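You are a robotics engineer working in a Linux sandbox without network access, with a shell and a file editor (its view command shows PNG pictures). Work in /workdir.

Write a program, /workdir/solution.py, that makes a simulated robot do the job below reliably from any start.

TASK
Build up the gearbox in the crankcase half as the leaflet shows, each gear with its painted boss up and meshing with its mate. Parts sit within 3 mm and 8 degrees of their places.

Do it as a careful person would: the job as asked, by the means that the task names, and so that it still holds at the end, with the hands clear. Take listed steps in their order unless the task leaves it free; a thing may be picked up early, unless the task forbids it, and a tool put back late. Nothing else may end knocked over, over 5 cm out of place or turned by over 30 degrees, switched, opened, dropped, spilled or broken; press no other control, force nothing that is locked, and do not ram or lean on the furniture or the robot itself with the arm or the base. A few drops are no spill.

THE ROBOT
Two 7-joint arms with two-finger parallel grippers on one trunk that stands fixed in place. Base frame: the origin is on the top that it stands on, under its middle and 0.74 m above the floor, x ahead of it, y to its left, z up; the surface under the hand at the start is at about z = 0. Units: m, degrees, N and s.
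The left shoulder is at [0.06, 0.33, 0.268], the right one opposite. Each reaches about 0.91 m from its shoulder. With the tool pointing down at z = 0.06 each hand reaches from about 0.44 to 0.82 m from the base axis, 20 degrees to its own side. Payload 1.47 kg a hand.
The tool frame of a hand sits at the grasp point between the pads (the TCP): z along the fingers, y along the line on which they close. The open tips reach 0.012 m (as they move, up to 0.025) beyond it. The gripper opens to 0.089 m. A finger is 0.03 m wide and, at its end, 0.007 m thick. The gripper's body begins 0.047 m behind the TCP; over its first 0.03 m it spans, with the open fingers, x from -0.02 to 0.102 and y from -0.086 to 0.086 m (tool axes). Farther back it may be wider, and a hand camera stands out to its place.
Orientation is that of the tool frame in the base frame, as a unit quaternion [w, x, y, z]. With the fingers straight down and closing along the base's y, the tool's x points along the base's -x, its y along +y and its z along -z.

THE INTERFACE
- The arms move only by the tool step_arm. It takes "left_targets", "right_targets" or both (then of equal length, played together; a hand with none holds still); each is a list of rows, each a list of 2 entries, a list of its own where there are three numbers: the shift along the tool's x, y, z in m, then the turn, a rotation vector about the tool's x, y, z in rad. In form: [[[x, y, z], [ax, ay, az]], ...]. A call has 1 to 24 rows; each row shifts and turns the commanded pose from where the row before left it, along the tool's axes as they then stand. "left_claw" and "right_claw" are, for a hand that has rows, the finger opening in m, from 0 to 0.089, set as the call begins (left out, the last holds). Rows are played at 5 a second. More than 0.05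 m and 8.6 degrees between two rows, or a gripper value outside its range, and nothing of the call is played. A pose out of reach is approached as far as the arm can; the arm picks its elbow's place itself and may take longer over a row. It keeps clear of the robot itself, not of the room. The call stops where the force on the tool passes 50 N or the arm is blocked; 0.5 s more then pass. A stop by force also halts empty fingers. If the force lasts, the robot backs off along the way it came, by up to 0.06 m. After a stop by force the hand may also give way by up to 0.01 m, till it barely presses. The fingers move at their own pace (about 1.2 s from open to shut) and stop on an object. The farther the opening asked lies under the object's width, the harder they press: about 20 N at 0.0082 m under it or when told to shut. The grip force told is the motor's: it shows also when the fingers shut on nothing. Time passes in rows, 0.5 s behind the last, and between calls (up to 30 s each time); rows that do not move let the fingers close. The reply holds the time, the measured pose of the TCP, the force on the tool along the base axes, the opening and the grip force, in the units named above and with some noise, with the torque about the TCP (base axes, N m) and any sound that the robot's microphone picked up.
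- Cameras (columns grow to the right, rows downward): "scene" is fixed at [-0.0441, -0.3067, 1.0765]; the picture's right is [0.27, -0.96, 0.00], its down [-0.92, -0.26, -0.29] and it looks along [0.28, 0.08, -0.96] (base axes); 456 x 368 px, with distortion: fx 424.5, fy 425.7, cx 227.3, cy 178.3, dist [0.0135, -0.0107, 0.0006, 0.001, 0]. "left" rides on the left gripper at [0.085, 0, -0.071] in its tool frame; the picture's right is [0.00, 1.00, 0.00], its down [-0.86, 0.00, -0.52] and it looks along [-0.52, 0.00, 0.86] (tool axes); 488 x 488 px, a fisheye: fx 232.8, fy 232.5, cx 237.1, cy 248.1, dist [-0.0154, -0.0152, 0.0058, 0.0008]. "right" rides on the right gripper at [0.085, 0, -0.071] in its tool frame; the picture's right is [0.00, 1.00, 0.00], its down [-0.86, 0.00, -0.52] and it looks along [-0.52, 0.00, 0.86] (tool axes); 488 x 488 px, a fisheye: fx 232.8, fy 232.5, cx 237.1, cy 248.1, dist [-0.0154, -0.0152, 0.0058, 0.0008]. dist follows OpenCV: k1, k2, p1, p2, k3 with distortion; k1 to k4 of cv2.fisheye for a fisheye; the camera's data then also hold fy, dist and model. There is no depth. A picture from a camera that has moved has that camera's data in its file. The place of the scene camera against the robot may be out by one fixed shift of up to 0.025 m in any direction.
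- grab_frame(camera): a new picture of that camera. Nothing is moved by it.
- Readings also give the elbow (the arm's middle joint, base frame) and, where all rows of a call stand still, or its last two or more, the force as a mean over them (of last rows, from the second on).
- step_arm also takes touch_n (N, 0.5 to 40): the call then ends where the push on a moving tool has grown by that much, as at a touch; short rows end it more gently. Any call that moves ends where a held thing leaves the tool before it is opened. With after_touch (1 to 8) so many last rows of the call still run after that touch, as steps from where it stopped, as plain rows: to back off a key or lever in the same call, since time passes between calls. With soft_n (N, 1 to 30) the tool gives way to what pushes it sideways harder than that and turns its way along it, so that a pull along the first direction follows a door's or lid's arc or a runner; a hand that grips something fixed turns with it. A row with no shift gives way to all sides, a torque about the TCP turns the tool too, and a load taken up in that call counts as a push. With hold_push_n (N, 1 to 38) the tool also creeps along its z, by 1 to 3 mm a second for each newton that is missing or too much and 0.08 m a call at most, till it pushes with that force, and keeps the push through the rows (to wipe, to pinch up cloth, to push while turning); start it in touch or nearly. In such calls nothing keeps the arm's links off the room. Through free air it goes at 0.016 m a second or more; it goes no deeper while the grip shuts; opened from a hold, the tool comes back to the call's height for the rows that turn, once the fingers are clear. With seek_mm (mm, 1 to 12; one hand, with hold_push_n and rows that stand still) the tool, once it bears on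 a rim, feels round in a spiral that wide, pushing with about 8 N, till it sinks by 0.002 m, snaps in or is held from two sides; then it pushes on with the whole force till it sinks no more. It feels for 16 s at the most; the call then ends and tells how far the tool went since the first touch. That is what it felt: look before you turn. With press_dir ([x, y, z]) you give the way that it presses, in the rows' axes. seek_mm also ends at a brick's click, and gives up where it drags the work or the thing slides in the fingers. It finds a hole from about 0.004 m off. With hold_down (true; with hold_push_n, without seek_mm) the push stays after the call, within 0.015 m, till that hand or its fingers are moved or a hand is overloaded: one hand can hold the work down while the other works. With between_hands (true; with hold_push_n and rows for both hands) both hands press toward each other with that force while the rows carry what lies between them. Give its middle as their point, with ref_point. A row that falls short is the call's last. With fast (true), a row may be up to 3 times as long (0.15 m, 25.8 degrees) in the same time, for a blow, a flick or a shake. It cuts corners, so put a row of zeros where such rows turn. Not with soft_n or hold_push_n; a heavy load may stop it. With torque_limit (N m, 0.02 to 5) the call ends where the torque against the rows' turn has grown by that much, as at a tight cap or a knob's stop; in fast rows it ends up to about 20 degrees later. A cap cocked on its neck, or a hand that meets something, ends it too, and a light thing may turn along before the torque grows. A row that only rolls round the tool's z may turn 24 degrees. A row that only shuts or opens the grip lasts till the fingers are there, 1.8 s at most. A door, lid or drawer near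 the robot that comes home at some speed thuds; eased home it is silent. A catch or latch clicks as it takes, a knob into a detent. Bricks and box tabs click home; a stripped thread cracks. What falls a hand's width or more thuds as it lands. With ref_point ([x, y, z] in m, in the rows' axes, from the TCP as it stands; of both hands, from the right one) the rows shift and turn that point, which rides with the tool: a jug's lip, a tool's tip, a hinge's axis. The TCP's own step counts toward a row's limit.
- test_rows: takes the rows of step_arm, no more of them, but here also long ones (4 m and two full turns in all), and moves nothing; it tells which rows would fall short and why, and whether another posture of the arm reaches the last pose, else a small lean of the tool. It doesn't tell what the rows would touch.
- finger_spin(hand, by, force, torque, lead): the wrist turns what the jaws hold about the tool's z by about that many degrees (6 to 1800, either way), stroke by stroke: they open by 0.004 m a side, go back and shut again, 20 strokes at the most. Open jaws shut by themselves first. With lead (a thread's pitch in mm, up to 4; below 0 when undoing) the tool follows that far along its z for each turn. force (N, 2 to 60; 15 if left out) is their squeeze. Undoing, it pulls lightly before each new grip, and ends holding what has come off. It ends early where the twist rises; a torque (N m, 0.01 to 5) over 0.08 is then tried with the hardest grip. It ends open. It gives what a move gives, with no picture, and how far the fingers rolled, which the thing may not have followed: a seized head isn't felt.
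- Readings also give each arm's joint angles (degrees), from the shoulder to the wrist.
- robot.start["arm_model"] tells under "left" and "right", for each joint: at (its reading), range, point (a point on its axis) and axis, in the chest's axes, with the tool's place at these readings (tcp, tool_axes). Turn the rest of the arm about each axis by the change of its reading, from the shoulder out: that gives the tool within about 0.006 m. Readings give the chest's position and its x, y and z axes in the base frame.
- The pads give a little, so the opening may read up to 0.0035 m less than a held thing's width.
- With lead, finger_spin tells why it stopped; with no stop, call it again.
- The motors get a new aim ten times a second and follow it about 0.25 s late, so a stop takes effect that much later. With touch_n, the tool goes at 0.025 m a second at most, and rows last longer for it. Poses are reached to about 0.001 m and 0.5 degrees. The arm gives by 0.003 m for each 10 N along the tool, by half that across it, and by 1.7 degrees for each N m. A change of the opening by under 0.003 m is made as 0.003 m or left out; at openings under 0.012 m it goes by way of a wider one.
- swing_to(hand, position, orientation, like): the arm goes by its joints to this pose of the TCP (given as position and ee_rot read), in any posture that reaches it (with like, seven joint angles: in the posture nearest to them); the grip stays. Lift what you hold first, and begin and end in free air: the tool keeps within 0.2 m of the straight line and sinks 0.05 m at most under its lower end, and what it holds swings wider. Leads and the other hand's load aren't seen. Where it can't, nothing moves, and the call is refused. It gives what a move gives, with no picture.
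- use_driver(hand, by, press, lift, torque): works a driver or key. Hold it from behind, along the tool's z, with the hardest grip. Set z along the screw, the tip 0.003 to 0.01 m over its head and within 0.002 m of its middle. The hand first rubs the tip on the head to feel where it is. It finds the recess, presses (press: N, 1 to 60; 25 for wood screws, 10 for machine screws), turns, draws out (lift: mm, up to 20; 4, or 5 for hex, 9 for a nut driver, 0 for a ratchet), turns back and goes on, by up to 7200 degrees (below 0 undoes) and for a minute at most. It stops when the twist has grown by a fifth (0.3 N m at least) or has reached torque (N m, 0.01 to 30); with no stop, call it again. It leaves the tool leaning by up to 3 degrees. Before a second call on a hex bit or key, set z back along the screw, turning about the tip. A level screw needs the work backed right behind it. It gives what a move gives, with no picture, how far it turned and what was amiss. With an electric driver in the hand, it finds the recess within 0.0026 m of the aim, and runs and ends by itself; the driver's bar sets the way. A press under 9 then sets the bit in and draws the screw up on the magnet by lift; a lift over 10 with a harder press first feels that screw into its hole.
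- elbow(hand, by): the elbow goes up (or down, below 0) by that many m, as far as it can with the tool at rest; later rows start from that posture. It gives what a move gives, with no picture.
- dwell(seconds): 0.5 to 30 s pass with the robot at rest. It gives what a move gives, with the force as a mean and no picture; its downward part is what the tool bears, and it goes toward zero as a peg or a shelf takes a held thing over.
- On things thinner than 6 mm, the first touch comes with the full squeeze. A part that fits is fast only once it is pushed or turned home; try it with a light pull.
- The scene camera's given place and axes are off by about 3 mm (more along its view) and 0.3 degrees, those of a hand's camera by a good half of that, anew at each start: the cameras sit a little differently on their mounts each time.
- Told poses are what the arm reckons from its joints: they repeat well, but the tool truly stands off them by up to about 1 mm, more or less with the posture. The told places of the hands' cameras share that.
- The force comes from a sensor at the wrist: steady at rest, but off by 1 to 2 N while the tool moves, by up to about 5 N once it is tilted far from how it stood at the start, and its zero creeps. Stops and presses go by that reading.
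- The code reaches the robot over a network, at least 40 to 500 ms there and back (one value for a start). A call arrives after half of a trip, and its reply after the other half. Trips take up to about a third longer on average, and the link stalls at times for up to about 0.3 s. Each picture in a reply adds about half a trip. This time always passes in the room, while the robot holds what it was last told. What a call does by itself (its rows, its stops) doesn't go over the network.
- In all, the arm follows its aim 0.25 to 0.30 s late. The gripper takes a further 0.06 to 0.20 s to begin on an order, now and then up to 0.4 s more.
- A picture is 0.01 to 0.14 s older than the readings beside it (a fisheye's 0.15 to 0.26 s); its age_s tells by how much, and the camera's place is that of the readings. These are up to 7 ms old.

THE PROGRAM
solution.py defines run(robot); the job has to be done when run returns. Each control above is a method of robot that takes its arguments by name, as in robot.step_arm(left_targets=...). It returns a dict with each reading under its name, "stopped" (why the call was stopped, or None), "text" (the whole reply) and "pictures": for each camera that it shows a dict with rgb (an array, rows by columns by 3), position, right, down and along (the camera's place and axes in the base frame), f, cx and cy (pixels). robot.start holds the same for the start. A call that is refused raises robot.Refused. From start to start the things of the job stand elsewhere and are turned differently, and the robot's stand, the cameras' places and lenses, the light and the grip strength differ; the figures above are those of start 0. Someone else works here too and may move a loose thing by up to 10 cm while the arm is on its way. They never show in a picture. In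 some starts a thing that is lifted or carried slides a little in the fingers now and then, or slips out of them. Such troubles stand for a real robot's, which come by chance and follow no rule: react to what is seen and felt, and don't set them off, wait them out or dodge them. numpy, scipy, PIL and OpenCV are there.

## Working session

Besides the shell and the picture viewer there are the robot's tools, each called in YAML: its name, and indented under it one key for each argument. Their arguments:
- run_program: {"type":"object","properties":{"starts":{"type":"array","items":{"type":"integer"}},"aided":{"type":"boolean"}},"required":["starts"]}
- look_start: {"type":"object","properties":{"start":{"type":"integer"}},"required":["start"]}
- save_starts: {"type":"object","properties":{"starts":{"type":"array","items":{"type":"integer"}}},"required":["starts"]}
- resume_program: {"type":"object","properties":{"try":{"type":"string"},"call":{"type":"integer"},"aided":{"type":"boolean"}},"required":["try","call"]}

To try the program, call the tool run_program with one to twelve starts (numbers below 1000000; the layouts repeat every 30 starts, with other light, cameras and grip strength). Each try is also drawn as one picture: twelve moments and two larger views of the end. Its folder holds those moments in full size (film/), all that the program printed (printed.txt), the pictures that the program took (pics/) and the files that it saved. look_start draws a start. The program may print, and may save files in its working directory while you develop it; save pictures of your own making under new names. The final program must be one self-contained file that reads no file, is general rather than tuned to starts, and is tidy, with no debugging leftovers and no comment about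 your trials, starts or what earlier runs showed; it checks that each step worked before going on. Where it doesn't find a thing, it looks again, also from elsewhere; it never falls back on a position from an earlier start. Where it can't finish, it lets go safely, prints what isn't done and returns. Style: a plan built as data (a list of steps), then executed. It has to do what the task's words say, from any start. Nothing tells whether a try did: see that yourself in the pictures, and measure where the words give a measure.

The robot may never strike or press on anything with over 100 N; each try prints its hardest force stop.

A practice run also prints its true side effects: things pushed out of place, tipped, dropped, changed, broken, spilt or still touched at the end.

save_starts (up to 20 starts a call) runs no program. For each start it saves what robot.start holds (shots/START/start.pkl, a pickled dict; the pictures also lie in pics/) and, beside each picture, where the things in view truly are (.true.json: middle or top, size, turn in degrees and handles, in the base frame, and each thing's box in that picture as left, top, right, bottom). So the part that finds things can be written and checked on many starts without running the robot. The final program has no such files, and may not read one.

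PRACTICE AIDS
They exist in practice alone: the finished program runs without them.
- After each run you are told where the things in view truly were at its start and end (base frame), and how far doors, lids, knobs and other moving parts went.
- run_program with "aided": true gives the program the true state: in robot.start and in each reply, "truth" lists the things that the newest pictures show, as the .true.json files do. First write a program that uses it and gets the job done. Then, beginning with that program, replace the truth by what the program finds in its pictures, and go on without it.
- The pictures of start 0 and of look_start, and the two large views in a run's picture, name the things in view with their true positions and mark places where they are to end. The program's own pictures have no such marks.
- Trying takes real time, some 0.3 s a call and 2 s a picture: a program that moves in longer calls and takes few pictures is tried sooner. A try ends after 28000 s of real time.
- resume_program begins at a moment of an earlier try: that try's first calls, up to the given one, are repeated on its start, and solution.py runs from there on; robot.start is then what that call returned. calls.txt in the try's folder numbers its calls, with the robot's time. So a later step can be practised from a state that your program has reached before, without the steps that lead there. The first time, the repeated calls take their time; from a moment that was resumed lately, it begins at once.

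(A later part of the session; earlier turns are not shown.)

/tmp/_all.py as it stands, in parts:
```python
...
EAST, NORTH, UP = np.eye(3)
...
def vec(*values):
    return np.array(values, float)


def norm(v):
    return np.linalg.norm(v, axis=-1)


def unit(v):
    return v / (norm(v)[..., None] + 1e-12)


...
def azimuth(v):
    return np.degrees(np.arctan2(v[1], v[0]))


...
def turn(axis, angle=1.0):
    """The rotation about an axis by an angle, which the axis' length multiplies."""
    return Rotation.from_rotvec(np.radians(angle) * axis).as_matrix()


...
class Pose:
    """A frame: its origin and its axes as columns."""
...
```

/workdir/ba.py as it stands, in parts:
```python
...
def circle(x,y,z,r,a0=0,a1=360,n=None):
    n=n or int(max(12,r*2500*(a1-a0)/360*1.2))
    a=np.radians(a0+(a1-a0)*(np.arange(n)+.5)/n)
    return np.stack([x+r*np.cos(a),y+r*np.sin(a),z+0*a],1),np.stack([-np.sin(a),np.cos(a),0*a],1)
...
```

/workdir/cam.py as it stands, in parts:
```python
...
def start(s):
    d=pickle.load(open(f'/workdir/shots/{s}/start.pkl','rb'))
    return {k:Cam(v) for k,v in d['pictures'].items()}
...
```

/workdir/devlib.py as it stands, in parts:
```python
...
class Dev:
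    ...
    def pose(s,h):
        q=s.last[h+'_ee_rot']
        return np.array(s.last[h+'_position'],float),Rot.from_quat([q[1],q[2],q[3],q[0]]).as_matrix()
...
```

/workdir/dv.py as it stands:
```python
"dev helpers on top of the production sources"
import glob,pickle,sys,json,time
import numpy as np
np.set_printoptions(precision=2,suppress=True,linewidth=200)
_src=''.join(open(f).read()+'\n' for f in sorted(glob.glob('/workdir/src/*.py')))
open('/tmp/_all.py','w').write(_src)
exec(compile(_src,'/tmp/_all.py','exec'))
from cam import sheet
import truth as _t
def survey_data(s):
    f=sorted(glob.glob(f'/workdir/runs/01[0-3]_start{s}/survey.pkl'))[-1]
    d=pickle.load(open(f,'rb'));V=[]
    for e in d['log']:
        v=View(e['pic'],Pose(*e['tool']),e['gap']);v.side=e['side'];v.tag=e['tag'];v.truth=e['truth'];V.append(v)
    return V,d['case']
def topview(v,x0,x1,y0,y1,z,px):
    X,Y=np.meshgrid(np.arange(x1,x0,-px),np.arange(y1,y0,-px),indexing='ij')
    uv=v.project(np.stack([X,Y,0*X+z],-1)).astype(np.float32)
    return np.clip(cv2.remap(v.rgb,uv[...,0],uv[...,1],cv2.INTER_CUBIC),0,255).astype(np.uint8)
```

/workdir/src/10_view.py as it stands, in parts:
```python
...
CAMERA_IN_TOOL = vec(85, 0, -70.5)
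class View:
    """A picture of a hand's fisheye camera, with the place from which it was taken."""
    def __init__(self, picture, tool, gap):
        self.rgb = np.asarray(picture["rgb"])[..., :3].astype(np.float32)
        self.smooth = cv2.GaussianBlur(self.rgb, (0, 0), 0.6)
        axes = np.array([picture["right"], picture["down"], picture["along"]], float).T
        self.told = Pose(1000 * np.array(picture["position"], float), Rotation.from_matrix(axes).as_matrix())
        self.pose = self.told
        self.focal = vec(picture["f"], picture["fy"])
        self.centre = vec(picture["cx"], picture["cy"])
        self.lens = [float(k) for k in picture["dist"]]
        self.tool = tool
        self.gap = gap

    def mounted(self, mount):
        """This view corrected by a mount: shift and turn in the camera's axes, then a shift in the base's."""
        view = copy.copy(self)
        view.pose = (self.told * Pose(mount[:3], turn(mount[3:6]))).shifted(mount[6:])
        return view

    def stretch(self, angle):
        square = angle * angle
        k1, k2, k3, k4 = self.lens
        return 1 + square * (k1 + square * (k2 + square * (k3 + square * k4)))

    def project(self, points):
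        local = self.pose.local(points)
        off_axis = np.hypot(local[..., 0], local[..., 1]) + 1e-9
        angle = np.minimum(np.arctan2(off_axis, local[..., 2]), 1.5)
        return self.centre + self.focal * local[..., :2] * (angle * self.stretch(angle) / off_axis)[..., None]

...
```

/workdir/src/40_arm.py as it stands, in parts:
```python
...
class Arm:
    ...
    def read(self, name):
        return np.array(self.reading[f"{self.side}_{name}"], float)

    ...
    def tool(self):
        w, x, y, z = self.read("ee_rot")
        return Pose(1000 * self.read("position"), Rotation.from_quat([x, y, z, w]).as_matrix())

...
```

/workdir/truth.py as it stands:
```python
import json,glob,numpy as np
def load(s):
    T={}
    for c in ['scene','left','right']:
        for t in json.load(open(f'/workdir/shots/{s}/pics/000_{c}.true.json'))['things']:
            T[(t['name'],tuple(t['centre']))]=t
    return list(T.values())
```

View /workdir/v/a.png

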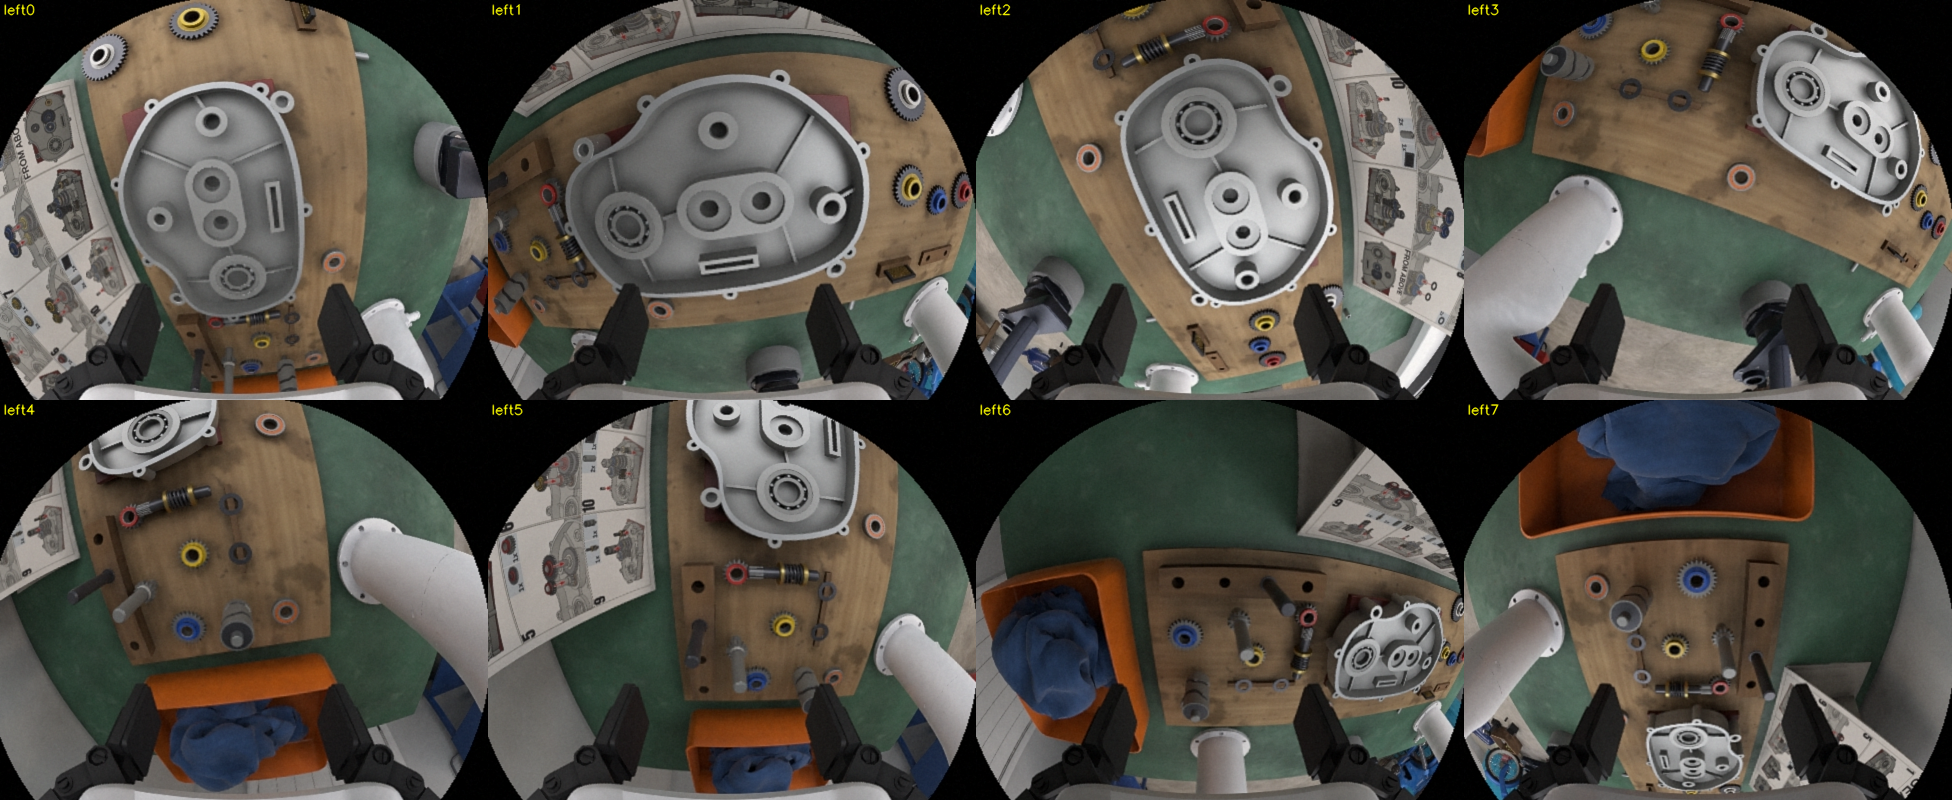

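View /workdir/v/b.png

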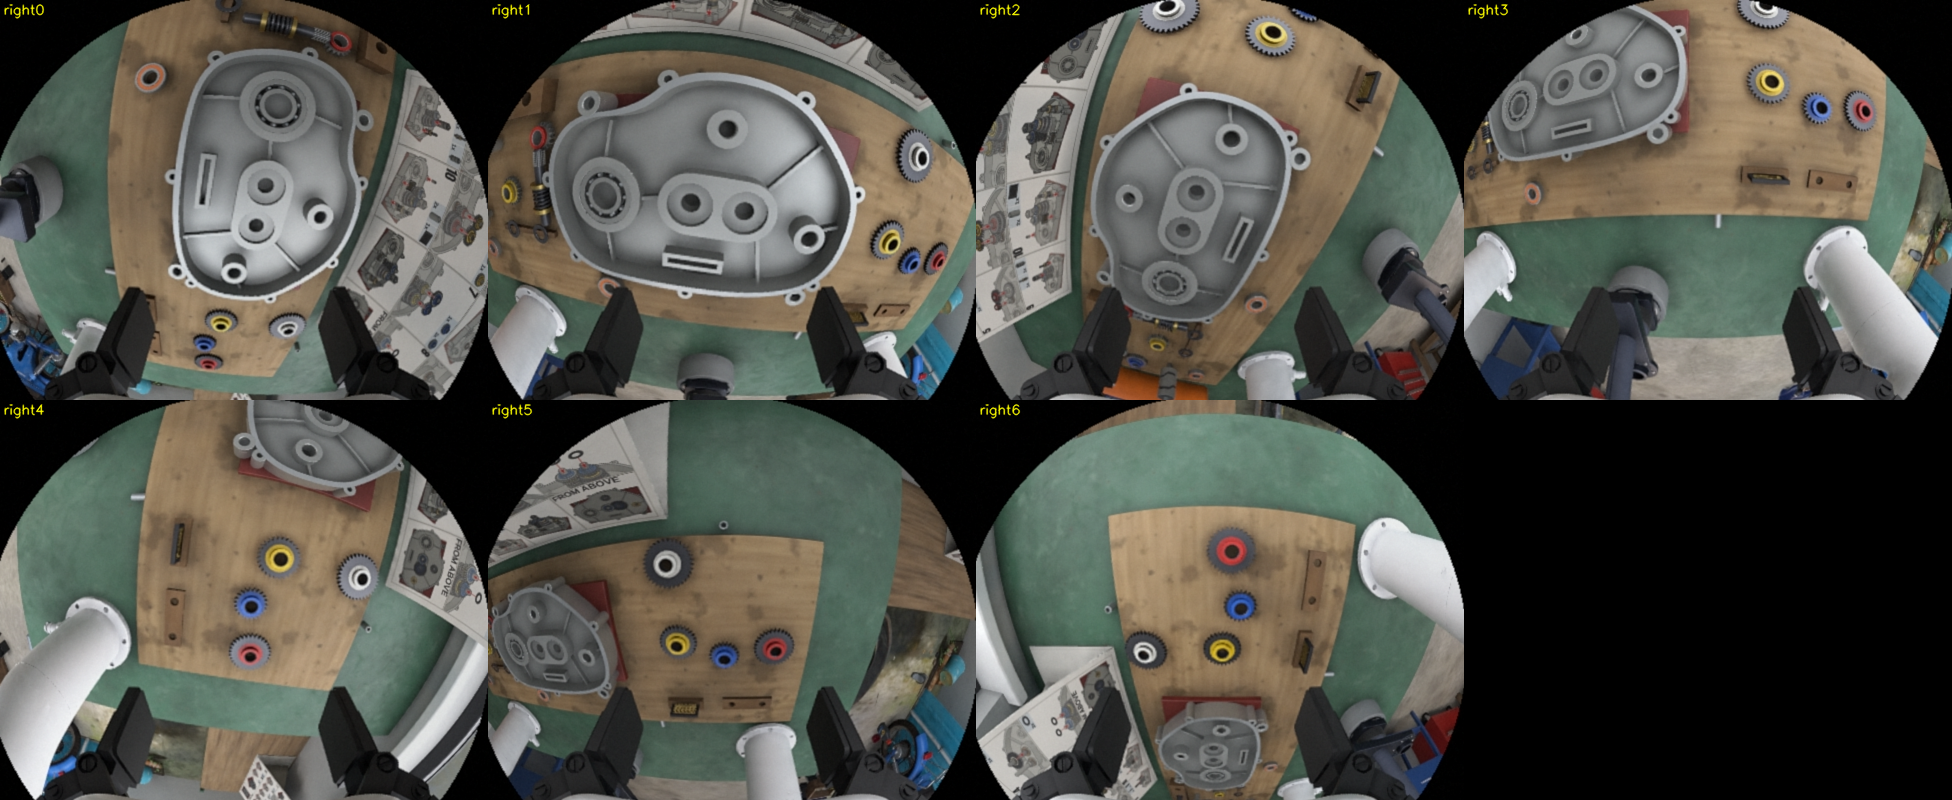

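```bash
cd /workdir && cat > src/20_fit.py <<'E'


# ---------------------------------------------------------------- fitting edges

@dataclass(eq=False)
class Edges:
    """Points on edges, with the edges' directions. Polarity is 1 where the left side is the brighter, 0 if unknown."""
    points: np.ndarray
    tangents: np.ndarray
    polarity: np.ndarray

    def placed(self, pose):
        return Edges(pose(self.points), self.tangents @ pose.axes.T, self.polarity)

    def only(self, kept):
        return Edges(self.points[kept], self.tangents[kept], self.polarity[kept])


def joined(pieces):
    return Edges(*(np.concatenate([getattr(piece, name) for piece in pieces])
                   for name in ("points", "tangents", "polarity")))


def arc(centre, radius, polarity=0, first=0, last=360, pitch=2.0):
    count = max(6, int(np.radians(last - first) * radius / pitch))
    angles = np.radians(first + (last - first) * (np.arange(count) + 0.5) / count)
    outward = np.stack([np.cos(angles), np.sin(angles), 0 * angles], 1)
    return Edges(centre + radius * outward, np.cross(UP, outward), np.full(count, polarity))


def line(a, b, polarity=0, pitch=2.0):
    count = max(1, int(norm(b - a) / pitch))
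    share = (np.arange(count)[:, None] + 0.5) / count
    return Edges(a + share * (b - a), np.tile(unit(b - a), (count, 1)), np.full(count, polarity))


def polygon(corners, polarity=0, pitch=2.0):
    return joined([line(a, b, polarity, pitch) for a, b in zip(corners, np.roll(corners, -1, 0))])


def sample(image, pixels):
    """An image's values at an array of pixel places of any shape."""
    flat = pixels.reshape(-1, 2).astype(np.float32)
    padded = np.zeros((len(flat) // 512 + 1, 512, 2), np.float32)
    padded.reshape(-1, 2)[:len(flat)] = flat
    values = cv2.remap(image, padded, None, cv2.INTER_LINEAR)
    return values.reshape(-1, *image.shape[2:])[:len(flat)].reshape(pixels.shape[:-1] + image.shape[2:])


def seek_edges(view, edges, reach):
    """Seeks each edge in the picture, within a reach in pixels.

    Gives how far off it is found, how fast a shift of its point would make up for that, and how clear it is.
    """
    pixels = view.project(edges.points)
    along = unit(view.project(edges.points + 0.1 * edges.tangents) - pixels)
    across = np.stack([along[:, 1], -along[:, 0]], 1)
    steps = np.arange(-reach - 0.75, reach + 0.76, 0.25)
    track = pixels[:, None] + steps[:, None] * across[:, None]
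    profile = sum(sample(view.smooth, track + side * along[:, None]) for side in (-1, 0, 1)) / 3
    rise, steps = profile[:, 4:] - profile[:, :-4], steps[2:-2]
    polarity = edges.polarity[:, None]
    strength = np.where(polarity == 0, norm(rise) / np.sqrt(3), np.maximum(rise.mean(2) * polarity, 0))
    before, here, after = strength[:, :-2], strength[:, 1:-1], strength[:, 2:]
    merit = np.sqrt(here) * ((here >= before) & (here > after)) * np.exp(-0.5 * (steps[1:-1] / reach) ** 2)
    best = np.arange(len(pixels)), merit.argmax(1)
    before, here, after = before[best], here[best], after[best]
    offset = steps[1:-1][best[1]] + 0.25 * np.clip(0.5 * (before - after) / (before - 2 * here + after - 1e-9), -1, 1)
    clearness = np.clip((here - 2) / 8, 0, 1) * (merit[best] > 0) * view.shows(pixels)
    slope = np.stack([((view.project(edges.points + 0.1 * axis) - pixels) * across).sum(1) for axis in np.eye(3)], 1)
    return offset, 10 * slope, clearness


def robust_step(slopes, offsets, weights, reach, stiffness, strain):
    """The change of the unknowns that best makes up the offsets, against springs that are strained already."""
    step = np.zeros(slopes.shape[1])
    for softness in (2, 1, 1, 1):
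        weighted = slopes.T * (weights / (1 + (4 * (offsets - slopes @ step) / (reach * softness)) ** 2))
        step = np.linalg.solve(weighted @ slopes + stiffness, weighted @ offsets - stiffness @ strain)
    return step


def rigid_slopes(slope, points, about):
    """Slopes by a body's shift and by its turn about a point."""
    return np.hstack([slope, np.radians(np.cross(points - about, slope))])
E
python - <<'E'
import re
s=open('/workdir/src/10_view.py').read()
s=s.replace('''        self.gap = gap
''','''        self.gap = gap
        self.free = self.free_pixels()

    def free_pixels(self):
        """Where the picture shows the room rather than the lens' rim or the hand itself."""
        free = np.zeros(self.rgb.shape[:2], np.uint8)
        cv2.circle(free, (free.shape[1] // 2, free.shape[0] // 2), free.shape[0] // 2 - 6, 1, -1)
        for low, high in hand_boxes(self.gap)[:-CAMERA_BOXES]:
            corners = self.tool(np.array(list(itertools.product(*zip(low, high)))))
            cv2.fillConvexPoly(free, cv2.convexHull(self.project(corners).astype(np.int32)), 0)
        return cv2.erode(free, np.ones((5, 5), np.uint8)).astype(np.float32)

    def shows(self, pixels):
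        return sample(self.free, pixels) > 0.99
''')
open('/workdir/src/10_view.py','w').write(s)
E
cat > src/05_hand.py <<'E'


# ---------------------------------------------------------------- the gripper's shape

WIDE_OPEN = 89.0
CAMERA_BOXES = 2


def tip_reach(opening):
    """How far the finger tips stand beyond the TCP: they swing on links."""
    return np.sqrt(55 ** 2 - (opening / 2 - 9) ** 2) - 29.7


def hand_boxes(opening):
    """The gripper as boxes in the tool's frame: the fingers first, the camera and its bracket last."""
    half, tip = opening / 2, tip_reach(opening)
    finger = [((-15, half, tip - 12), (15, half + 7.5, tip)),
              ((-15, half, tip - 45), (15, half + 13, tip - 12)),
              ((-9, half + 3, tip - 68), (9, half + 35, tip - 42)),
              ((-9, 20, -100), (9, max(64, half + 43), tip - 60))]
    boxes = [box for (x0, y0, z0), (x1, y1, z1) in finger
             for box in (((x0, y0, z0), (x1, y1, z1)), ((x0, -y1, z0), (x1, -y0, z1)))]
    boxes += [((-21, -52, -80), (30, 52, -47)),
              ((-40, -52, -230), (40, 52, -80)),
              ((-60, -15, -127), (-30, 15, -78)),
              ((35, -12, -125), (90, 12, -90)),
              ((70, -14, -104), (108, 14, -62))]
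    return np.array(boxes, float)
E
sed -i '/^WIDE_OPEN = 89.0$/d' src/40_arm.py
cat > src/25_case.py <<'E'


# ---------------------------------------------------------------- the crankcase half
# Its frame stands on the bench's surface under the main shaft's seat; the lay shaft's seat lies toward -y.

MAIN_SEAT, LAY_SEAT = vec(0, 0, 56), vec(0, -42, 56)
DRUM_BOSS, KICK_BOSS = vec(60, -18.2, 56), vec(-12, -100.2, 56)
NEAR_LUG, FAR_LUG = vec(-74.4, -108.5, 58), vec(74.2, 87.6, 58)
SLOT = vec(-56, -7, 50)
CRANK_BOSS = vec(-4, 76, 48)
BOLT_LUGS = [vec(x, y, 58) for x, y in ((91.5, 27.35), (93.5, -66.6), (36.5, -129.1), (-58.1, -121.7),
                                        (-85.5, -3.5), (-64.5, 109.4), (11.6, 132.3))]


def rectangle(centre, half_x, half_y):
    return centre + np.array([(1, 1, 0), (-1, 1, 0), (-1, -1, 0), (1, -1, 0)]) * (half_x, half_y, 0)


def case_edges():
    """The edges of the machined faces, which are brighter than what lies round them."""
    pieces = [arc(MAIN_SEAT, 25, 1, 0, 180), arc(LAY_SEAT, 25, 1, 180, 360),
              line(LAY_SEAT + 25 * EAST, MAIN_SEAT + 25 * EAST, 1),
              line(MAIN_SEAT - 25 * EAST, LAY_SEAT - 25 * EAST, 1),
              polygon(rectangle(SLOT, 7.1, 27.1), 1), polygon(rectangle(SLOT, 2.7, 22.3), -1),
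              arc(CRANK_BOSS, 34, 1)]
    for seat in MAIN_SEAT, LAY_SEAT:
        pieces += [arc(seat, 17.7, -1), arc(seat - 6 * UP, 7.5, -1)]
    for boss, bore in (DRUM_BOSS, 6.4), (KICK_BOSS, 7.4):
        pieces += [arc(boss, 14, 1), arc(boss, bore, -1)]
    for lug, radius, bore in [(NEAR_LUG, 10.6, 5.3), (FAR_LUG, 10.6, 5.3)] + [(lug, 7, 2.4) for lug in BOLT_LUGS]:
        outward = azimuth(lug * (2, 1, 0))
        pieces += [arc(lug, radius, 1, outward - 80, outward + 80), arc(lug, bore, -1)]
    return joined(pieces)


CASE_EDGES = case_edges()


def spot_case(views):
    """Tries the case's edges at every place and turn in front of the robot, on level copies of the pictures."""
    pitch, half = 2.0, 75
    grid = np.stack(np.meshgrid(np.arange(0, 700, pitch), np.arange(-650, 650, pitch), [57.0], indexing="ij"), -1)[:, :, 0]
    slope = 0
    for view in views:
        pixels = view.project(grid)
        level = cv2.GaussianBlur(sample(view.smooth.mean(2), pixels), (0, 0), 1)
        rise = np.stack(np.gradient(level), -1)
        slope = slope + rise / (norm(rise)[..., None] + 3) * view.shows(pixels)[..., None]
    slope = cv2.GaussianBlur(slope.astype(np.float32), (0, 0), 0.7)
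    found = []
    for angle in range(0, 360, 2):
        edges = CASE_EDGES.placed(Pose(np.zeros(3), turn(UP, angle)))
        pattern = np.zeros((2 * half + 1, 2 * half + 1, 2), np.float32)
        cells = tuple(np.round(edges.points[:, :2] / pitch + half).astype(int).T)
        pattern[cells] = np.cross(UP, edges.tangents)[:, :2] * edges.polarity[:, None]
        match = cv2.matchTemplate(slope, pattern, cv2.TM_CCORR)
        row, column = np.unravel_index(match.argmax(), match.shape)
        found.append((match.max() / len(edges.points), angle, row + half, column + half))
    score, angle, row, column = max(found)
    return Pose(grid[row, column] * (1, 1, 0), turn(UP, angle)), score


def fit_case(case, views, mount, mount_spread, reaches=(5, 3, 2, 1.5, 1.5)):
    """Fits the case's pose and a camera's mount to pictures. Also gives the share of the edges that agree."""
    stiffness = np.diag(np.concatenate([vec(20, 20, 0.01, 0.001, 0.001, 20), np.repeat(mount_spread, 3)]) ** -2)
    given, mount = mount, mount.copy()
    for reach in reaches:
        edges, rows = CASE_EDGES.placed(case), []
        for view in views:
            view = view.mounted(mount)
            offset, slope, clearness = seek_edges(view, edges, reach)
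            by_camera = -rigid_slopes(slope, edges.points, view.pose.at).reshape(-1, 3) @ view.pose.axes
            rows.append((np.hstack([rigid_slopes(slope, edges.points, case.at), by_camera.reshape(-1, 6)]),
                         offset, clearness))
        slopes, offsets, weights = map(np.concatenate, zip(*rows))
        step = robust_step(slopes, offsets, weights, reach, stiffness, np.concatenate([np.zeros(6), (mount - given)[:6]]))
        case = Pose(case.at + step[:3] * (1, 1, 0), turn(UP, step[5]) @ case.axes)
        mount[:6] += step[6:]
    return case, mount, np.mean(weights * (abs(offsets) < 0.6))
E
cat > t_case.py <<'E'
from dv import *
def startviews(s):
    d=pickle.load(open(f'/workdir/shots/{s}/start.pkl','rb'));V=[]
    for side in('left','right'):
        w,x,y,z=d[side+'_ee_rot']
        V.append(View(d['pictures'][side],Pose(1000*np.array(d[side+'_position']),Rotation.from_quat([x,y,z,w]).as_matrix()),1000*d[side+'_finger_gap']))
    return V
out={}
for s in range(30):
    t=time.time();V,c=survey_data(s)
    case,score=spot_case(startviews(s));o=[]
    out[s]={}
    for side in('left','right'):
        W=[v for v in V if v.side==side]
        m=np.zeros(9);m[6:]=np.mean([v.tool(CAMERA_IN_TOOL)-v.told.at for v in W],0)*[1,1,0]
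        c2,m,q=fit_case(case,W[:3],m,[2,.25],(8,6,5,3,2,1.5,1.5))
        out[s][side]=(c2.at,c2.axes,m)
        o.append(f'{(c2.at-c)[:2]} {azimuth(c2.axes[:,0]):.2f} q{q:.2f}')
    print(s,f'{score:.2f}',(case.at-c)[:2],round(azimuth(case.axes[:,0])),*o,m[:6],f'{time.time()-t:.1f}')
pickle.dump(out,open('cal.pkl','wb'))
E
python t_case.py
```

```text
0 0.96 [ 1. -1.] 0 [ 0.17 -0.07] -0.27 q0.93 [ 0.34 -0.46] -0.16 q0.94 [ 1.89 -0.52 -1.96 -0.3  -0.02 -0.07] 3.9
1 0.98 [-1.  1.] 0 [-0.03  0.14] -0.04 q0.91 [-0.39  0.09] -0.18 q0.94 [-1.91  1.59 -1.11 -0.    0.08  0.09] 3.4
2 0.93 [ 1. -3.] 0 [-0.12  0.19] -0.08 q0.94 [-0.03  0.3 ] 0.02 q0.93 [-0.48  0.31 -1.4  -0.34  0.15  0.17] 2.7
3 1.04 [ 1. -1.] 0 [ 0.   -0.19] -0.09 q0.91 [ 0.02 -0.29] -0.24 q0.94 [-1.27  0.17 -0.6   0.    0.12  0.15] 2.6
4 0.77 [-1.  1.] 0 [ 0.3  -0.13] -0.00 q0.90 [ 0.17 -0.5 ] -0.22 q0.95 [-0.46  1.24  2.07 -0.11  0.07  0.12] 2.6
5 1.15 [-3. -1.] 0 [-0.17 -0.21] -0.13 q0.94 [-0.63  0.08] -0.09 q0.87 [-0.58  0.07  3.43  0.11  0.17  0.15] 2.3
6 1.04 [ 1. -1.] 0 [0.15 0.09] -0.38 q0.93 [ 0.99 -0.43] -0.24 q0.89 [ 0.83  0.59  0.32 -0.05 -0.01  0.03] 2.9
7 0.88 [1. 1.] 0 [-0.28 -0.48] -0.23 q0.93 [-0.81 -0.67] -0.01 q0.92 [ 1.01  0.36  3.03  0.08 -0.01 -0.08] 3.8
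8 0.90 [-1. -1.] 0 [ 0.23 -0.31] -0.07 q0.93 [ 0.13 -0.24] -0.06 q0.94 [ 0.22  0.32  3.77 -0.13  0.11  0.09] 2.8
9 0.85 [ 1. -1.] 0 [ 0.79 -0.41] -0.03 q0.92 [ 0.1  -0.16] -0.19 q0.92 [ 0.61 -0.26  2.8  -0.13  0.08  0.04] 2.4
10 1.01 [-3. -1.] 0 [-0.73 -0.69] -0.09 q0.94 [-0.25 -0.48] -0.08 q0.94 [ 0.59  0.35 -0.05 -0.15  0.09  0.06] 2.6
11 0.90 [-1. -3.] 0 [-0.7   0.15] -0.01 q0.93 [-1.3  -1.04] 0.19 q0.93 [ 1.35  1.02 -4.15 -0.11 -0.2  -0.15] 2.4
12 1.09 [-1. -3.] 0 [-0.12 -1.32] -0.06 q0.91 [-0.12 -0.03] 0.27 q0.92 [ 1.22 -0.64  1.63  0.04  0.06 -0.01] 2.7
13 0.82 [-1. -3.] 0 [-0.14 -0.39] -0.09 q0.92 [-0.42 -0.21] 0.01 q0.92 [ 0.93  0.52 -1.01  0.04  0.07  0.01] 2.3
14 1.00 [-1.  1.] 0 [-0.29  0.48] 0.03 q0.93 [-0.76 -0.29] -0.60 q0.91 [-2.29  3.37 -5.09  0.18  0.07  0.05] 3.7
15 0.91 [-1. -1.] 0 [ 0.18 -0.42] -0.24 q0.90 [-0.05 -0.18] -0.14 q0.93 [ 1.44 -0.82  0.08 -0.01 -0.   -0.05] 2.4
16 0.96 [1. 1.] 0 [0.24 0.37] -0.02 q0.96 [0.63 0.13] 0.03 q0.92 [-0.83  0.21  3.53  0.08  0.04  0.05] 2.7
17 1.11 [-3. -1.] 0 [-0.24 -0.14] 0.06 q0.94 [-0.13 -0.29] -0.09 q0.95 [ 1.61  0.41  3.67 -0.05  0.01 -0.02] 2.7
18 0.70 [-1. -1.] 0 [ 0.65 -0.14] 0.09 q0.93 [ 0.3 -0.3] -0.13 q0.94 [ 0.56  0.99  2.89 -0.27 -0.11 -0.12] 2.4
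19 1.05 [-3. -1.] 0 [-0.59  0.64] -0.04 q0.93 [ 0.37 -0.92] -0.30 q0.94 [ 0.42  1.1  -0.09 -0.12  0.03  0.03] 2.6
20 0.87 [ 1. -3.] 0 [ 0.5  -0.01] -0.04 q0.95 [-0.34  0.19] 0.07 q0.89 [ 0.04  0.37 -0.61 -0.05  0.04  0.04] 2.8
21 1.09 [-1. -1.] 0 [ 0.2  -0.47] -0.07 q0.85 [ 0.4 -0.3] -0.20 q0.93 [-0.44 -0.12 -1.54 -0.16 -0.    0.04] 2.4
22 1.08 [ 1. -1.] 0 [ 0.16 -0.21] 0.17 q0.94 [ 0.35 -0.21] -0.25 q0.93 [0.02 0.93 0.6  0.04 0.12 0.07] 2.3
23 0.96 [ 1. -1.] 0 [ 1.03 -0.28] -0.33 q0.95 [ 0.29 -0.04] -0.06 q0.92 [-0.85 -0.13 -3.22  0.02 -0.    0.04] 2.4
24 0.92 [-1. -3.] 0 [-0.08 -0.16] -0.08 q0.88 [ 0.52 -0.69] -0.15 q0.93 [0.87 1.7  0.29 0.   0.04 0.05] 2.5
25 0.59 [-1. -1.] 0 [-0.18  0.34] -0.20 q0.94 [ 0.4  -0.17] -0.09 q0.93 [ 0.15 -2.13 -2.34 -0.15 -0.02  0.01] 2.4
26 0.81 [-1. -1.] 0 [ 0.14 -0.39] 0.14 q0.93 [-1.11  0.1 ] 0.02 q0.93 [0.37 1.13 1.79 0.05 0.08 0.03] 2.5
27 1.01 [-1. -1.] 0 [-0.27 -0.05] 0.09 q0.93 [0.26 0.13] 0.14 q0.92 [ 1.47  0.12  1.9  -0.07 -0.01 -0.1 ] 2.3
28 1.00 [ 1. -1.] 0 [ 0.11 -0.33] 0.10 q0.93 [0.14 0.33] 0.00 q0.90 [ 0.76 -0.56  0.94 -0.05  0.07  0.02] 2.4
29 0.98 [ 3. -3.] 0 [-0.19 -0.24] 0.09 q0.92 [ 0.2  -0.26] -0.24 q0.92 [-0.71 -1.34 -1.76  0.15  0.09  0.07] 2.8
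```

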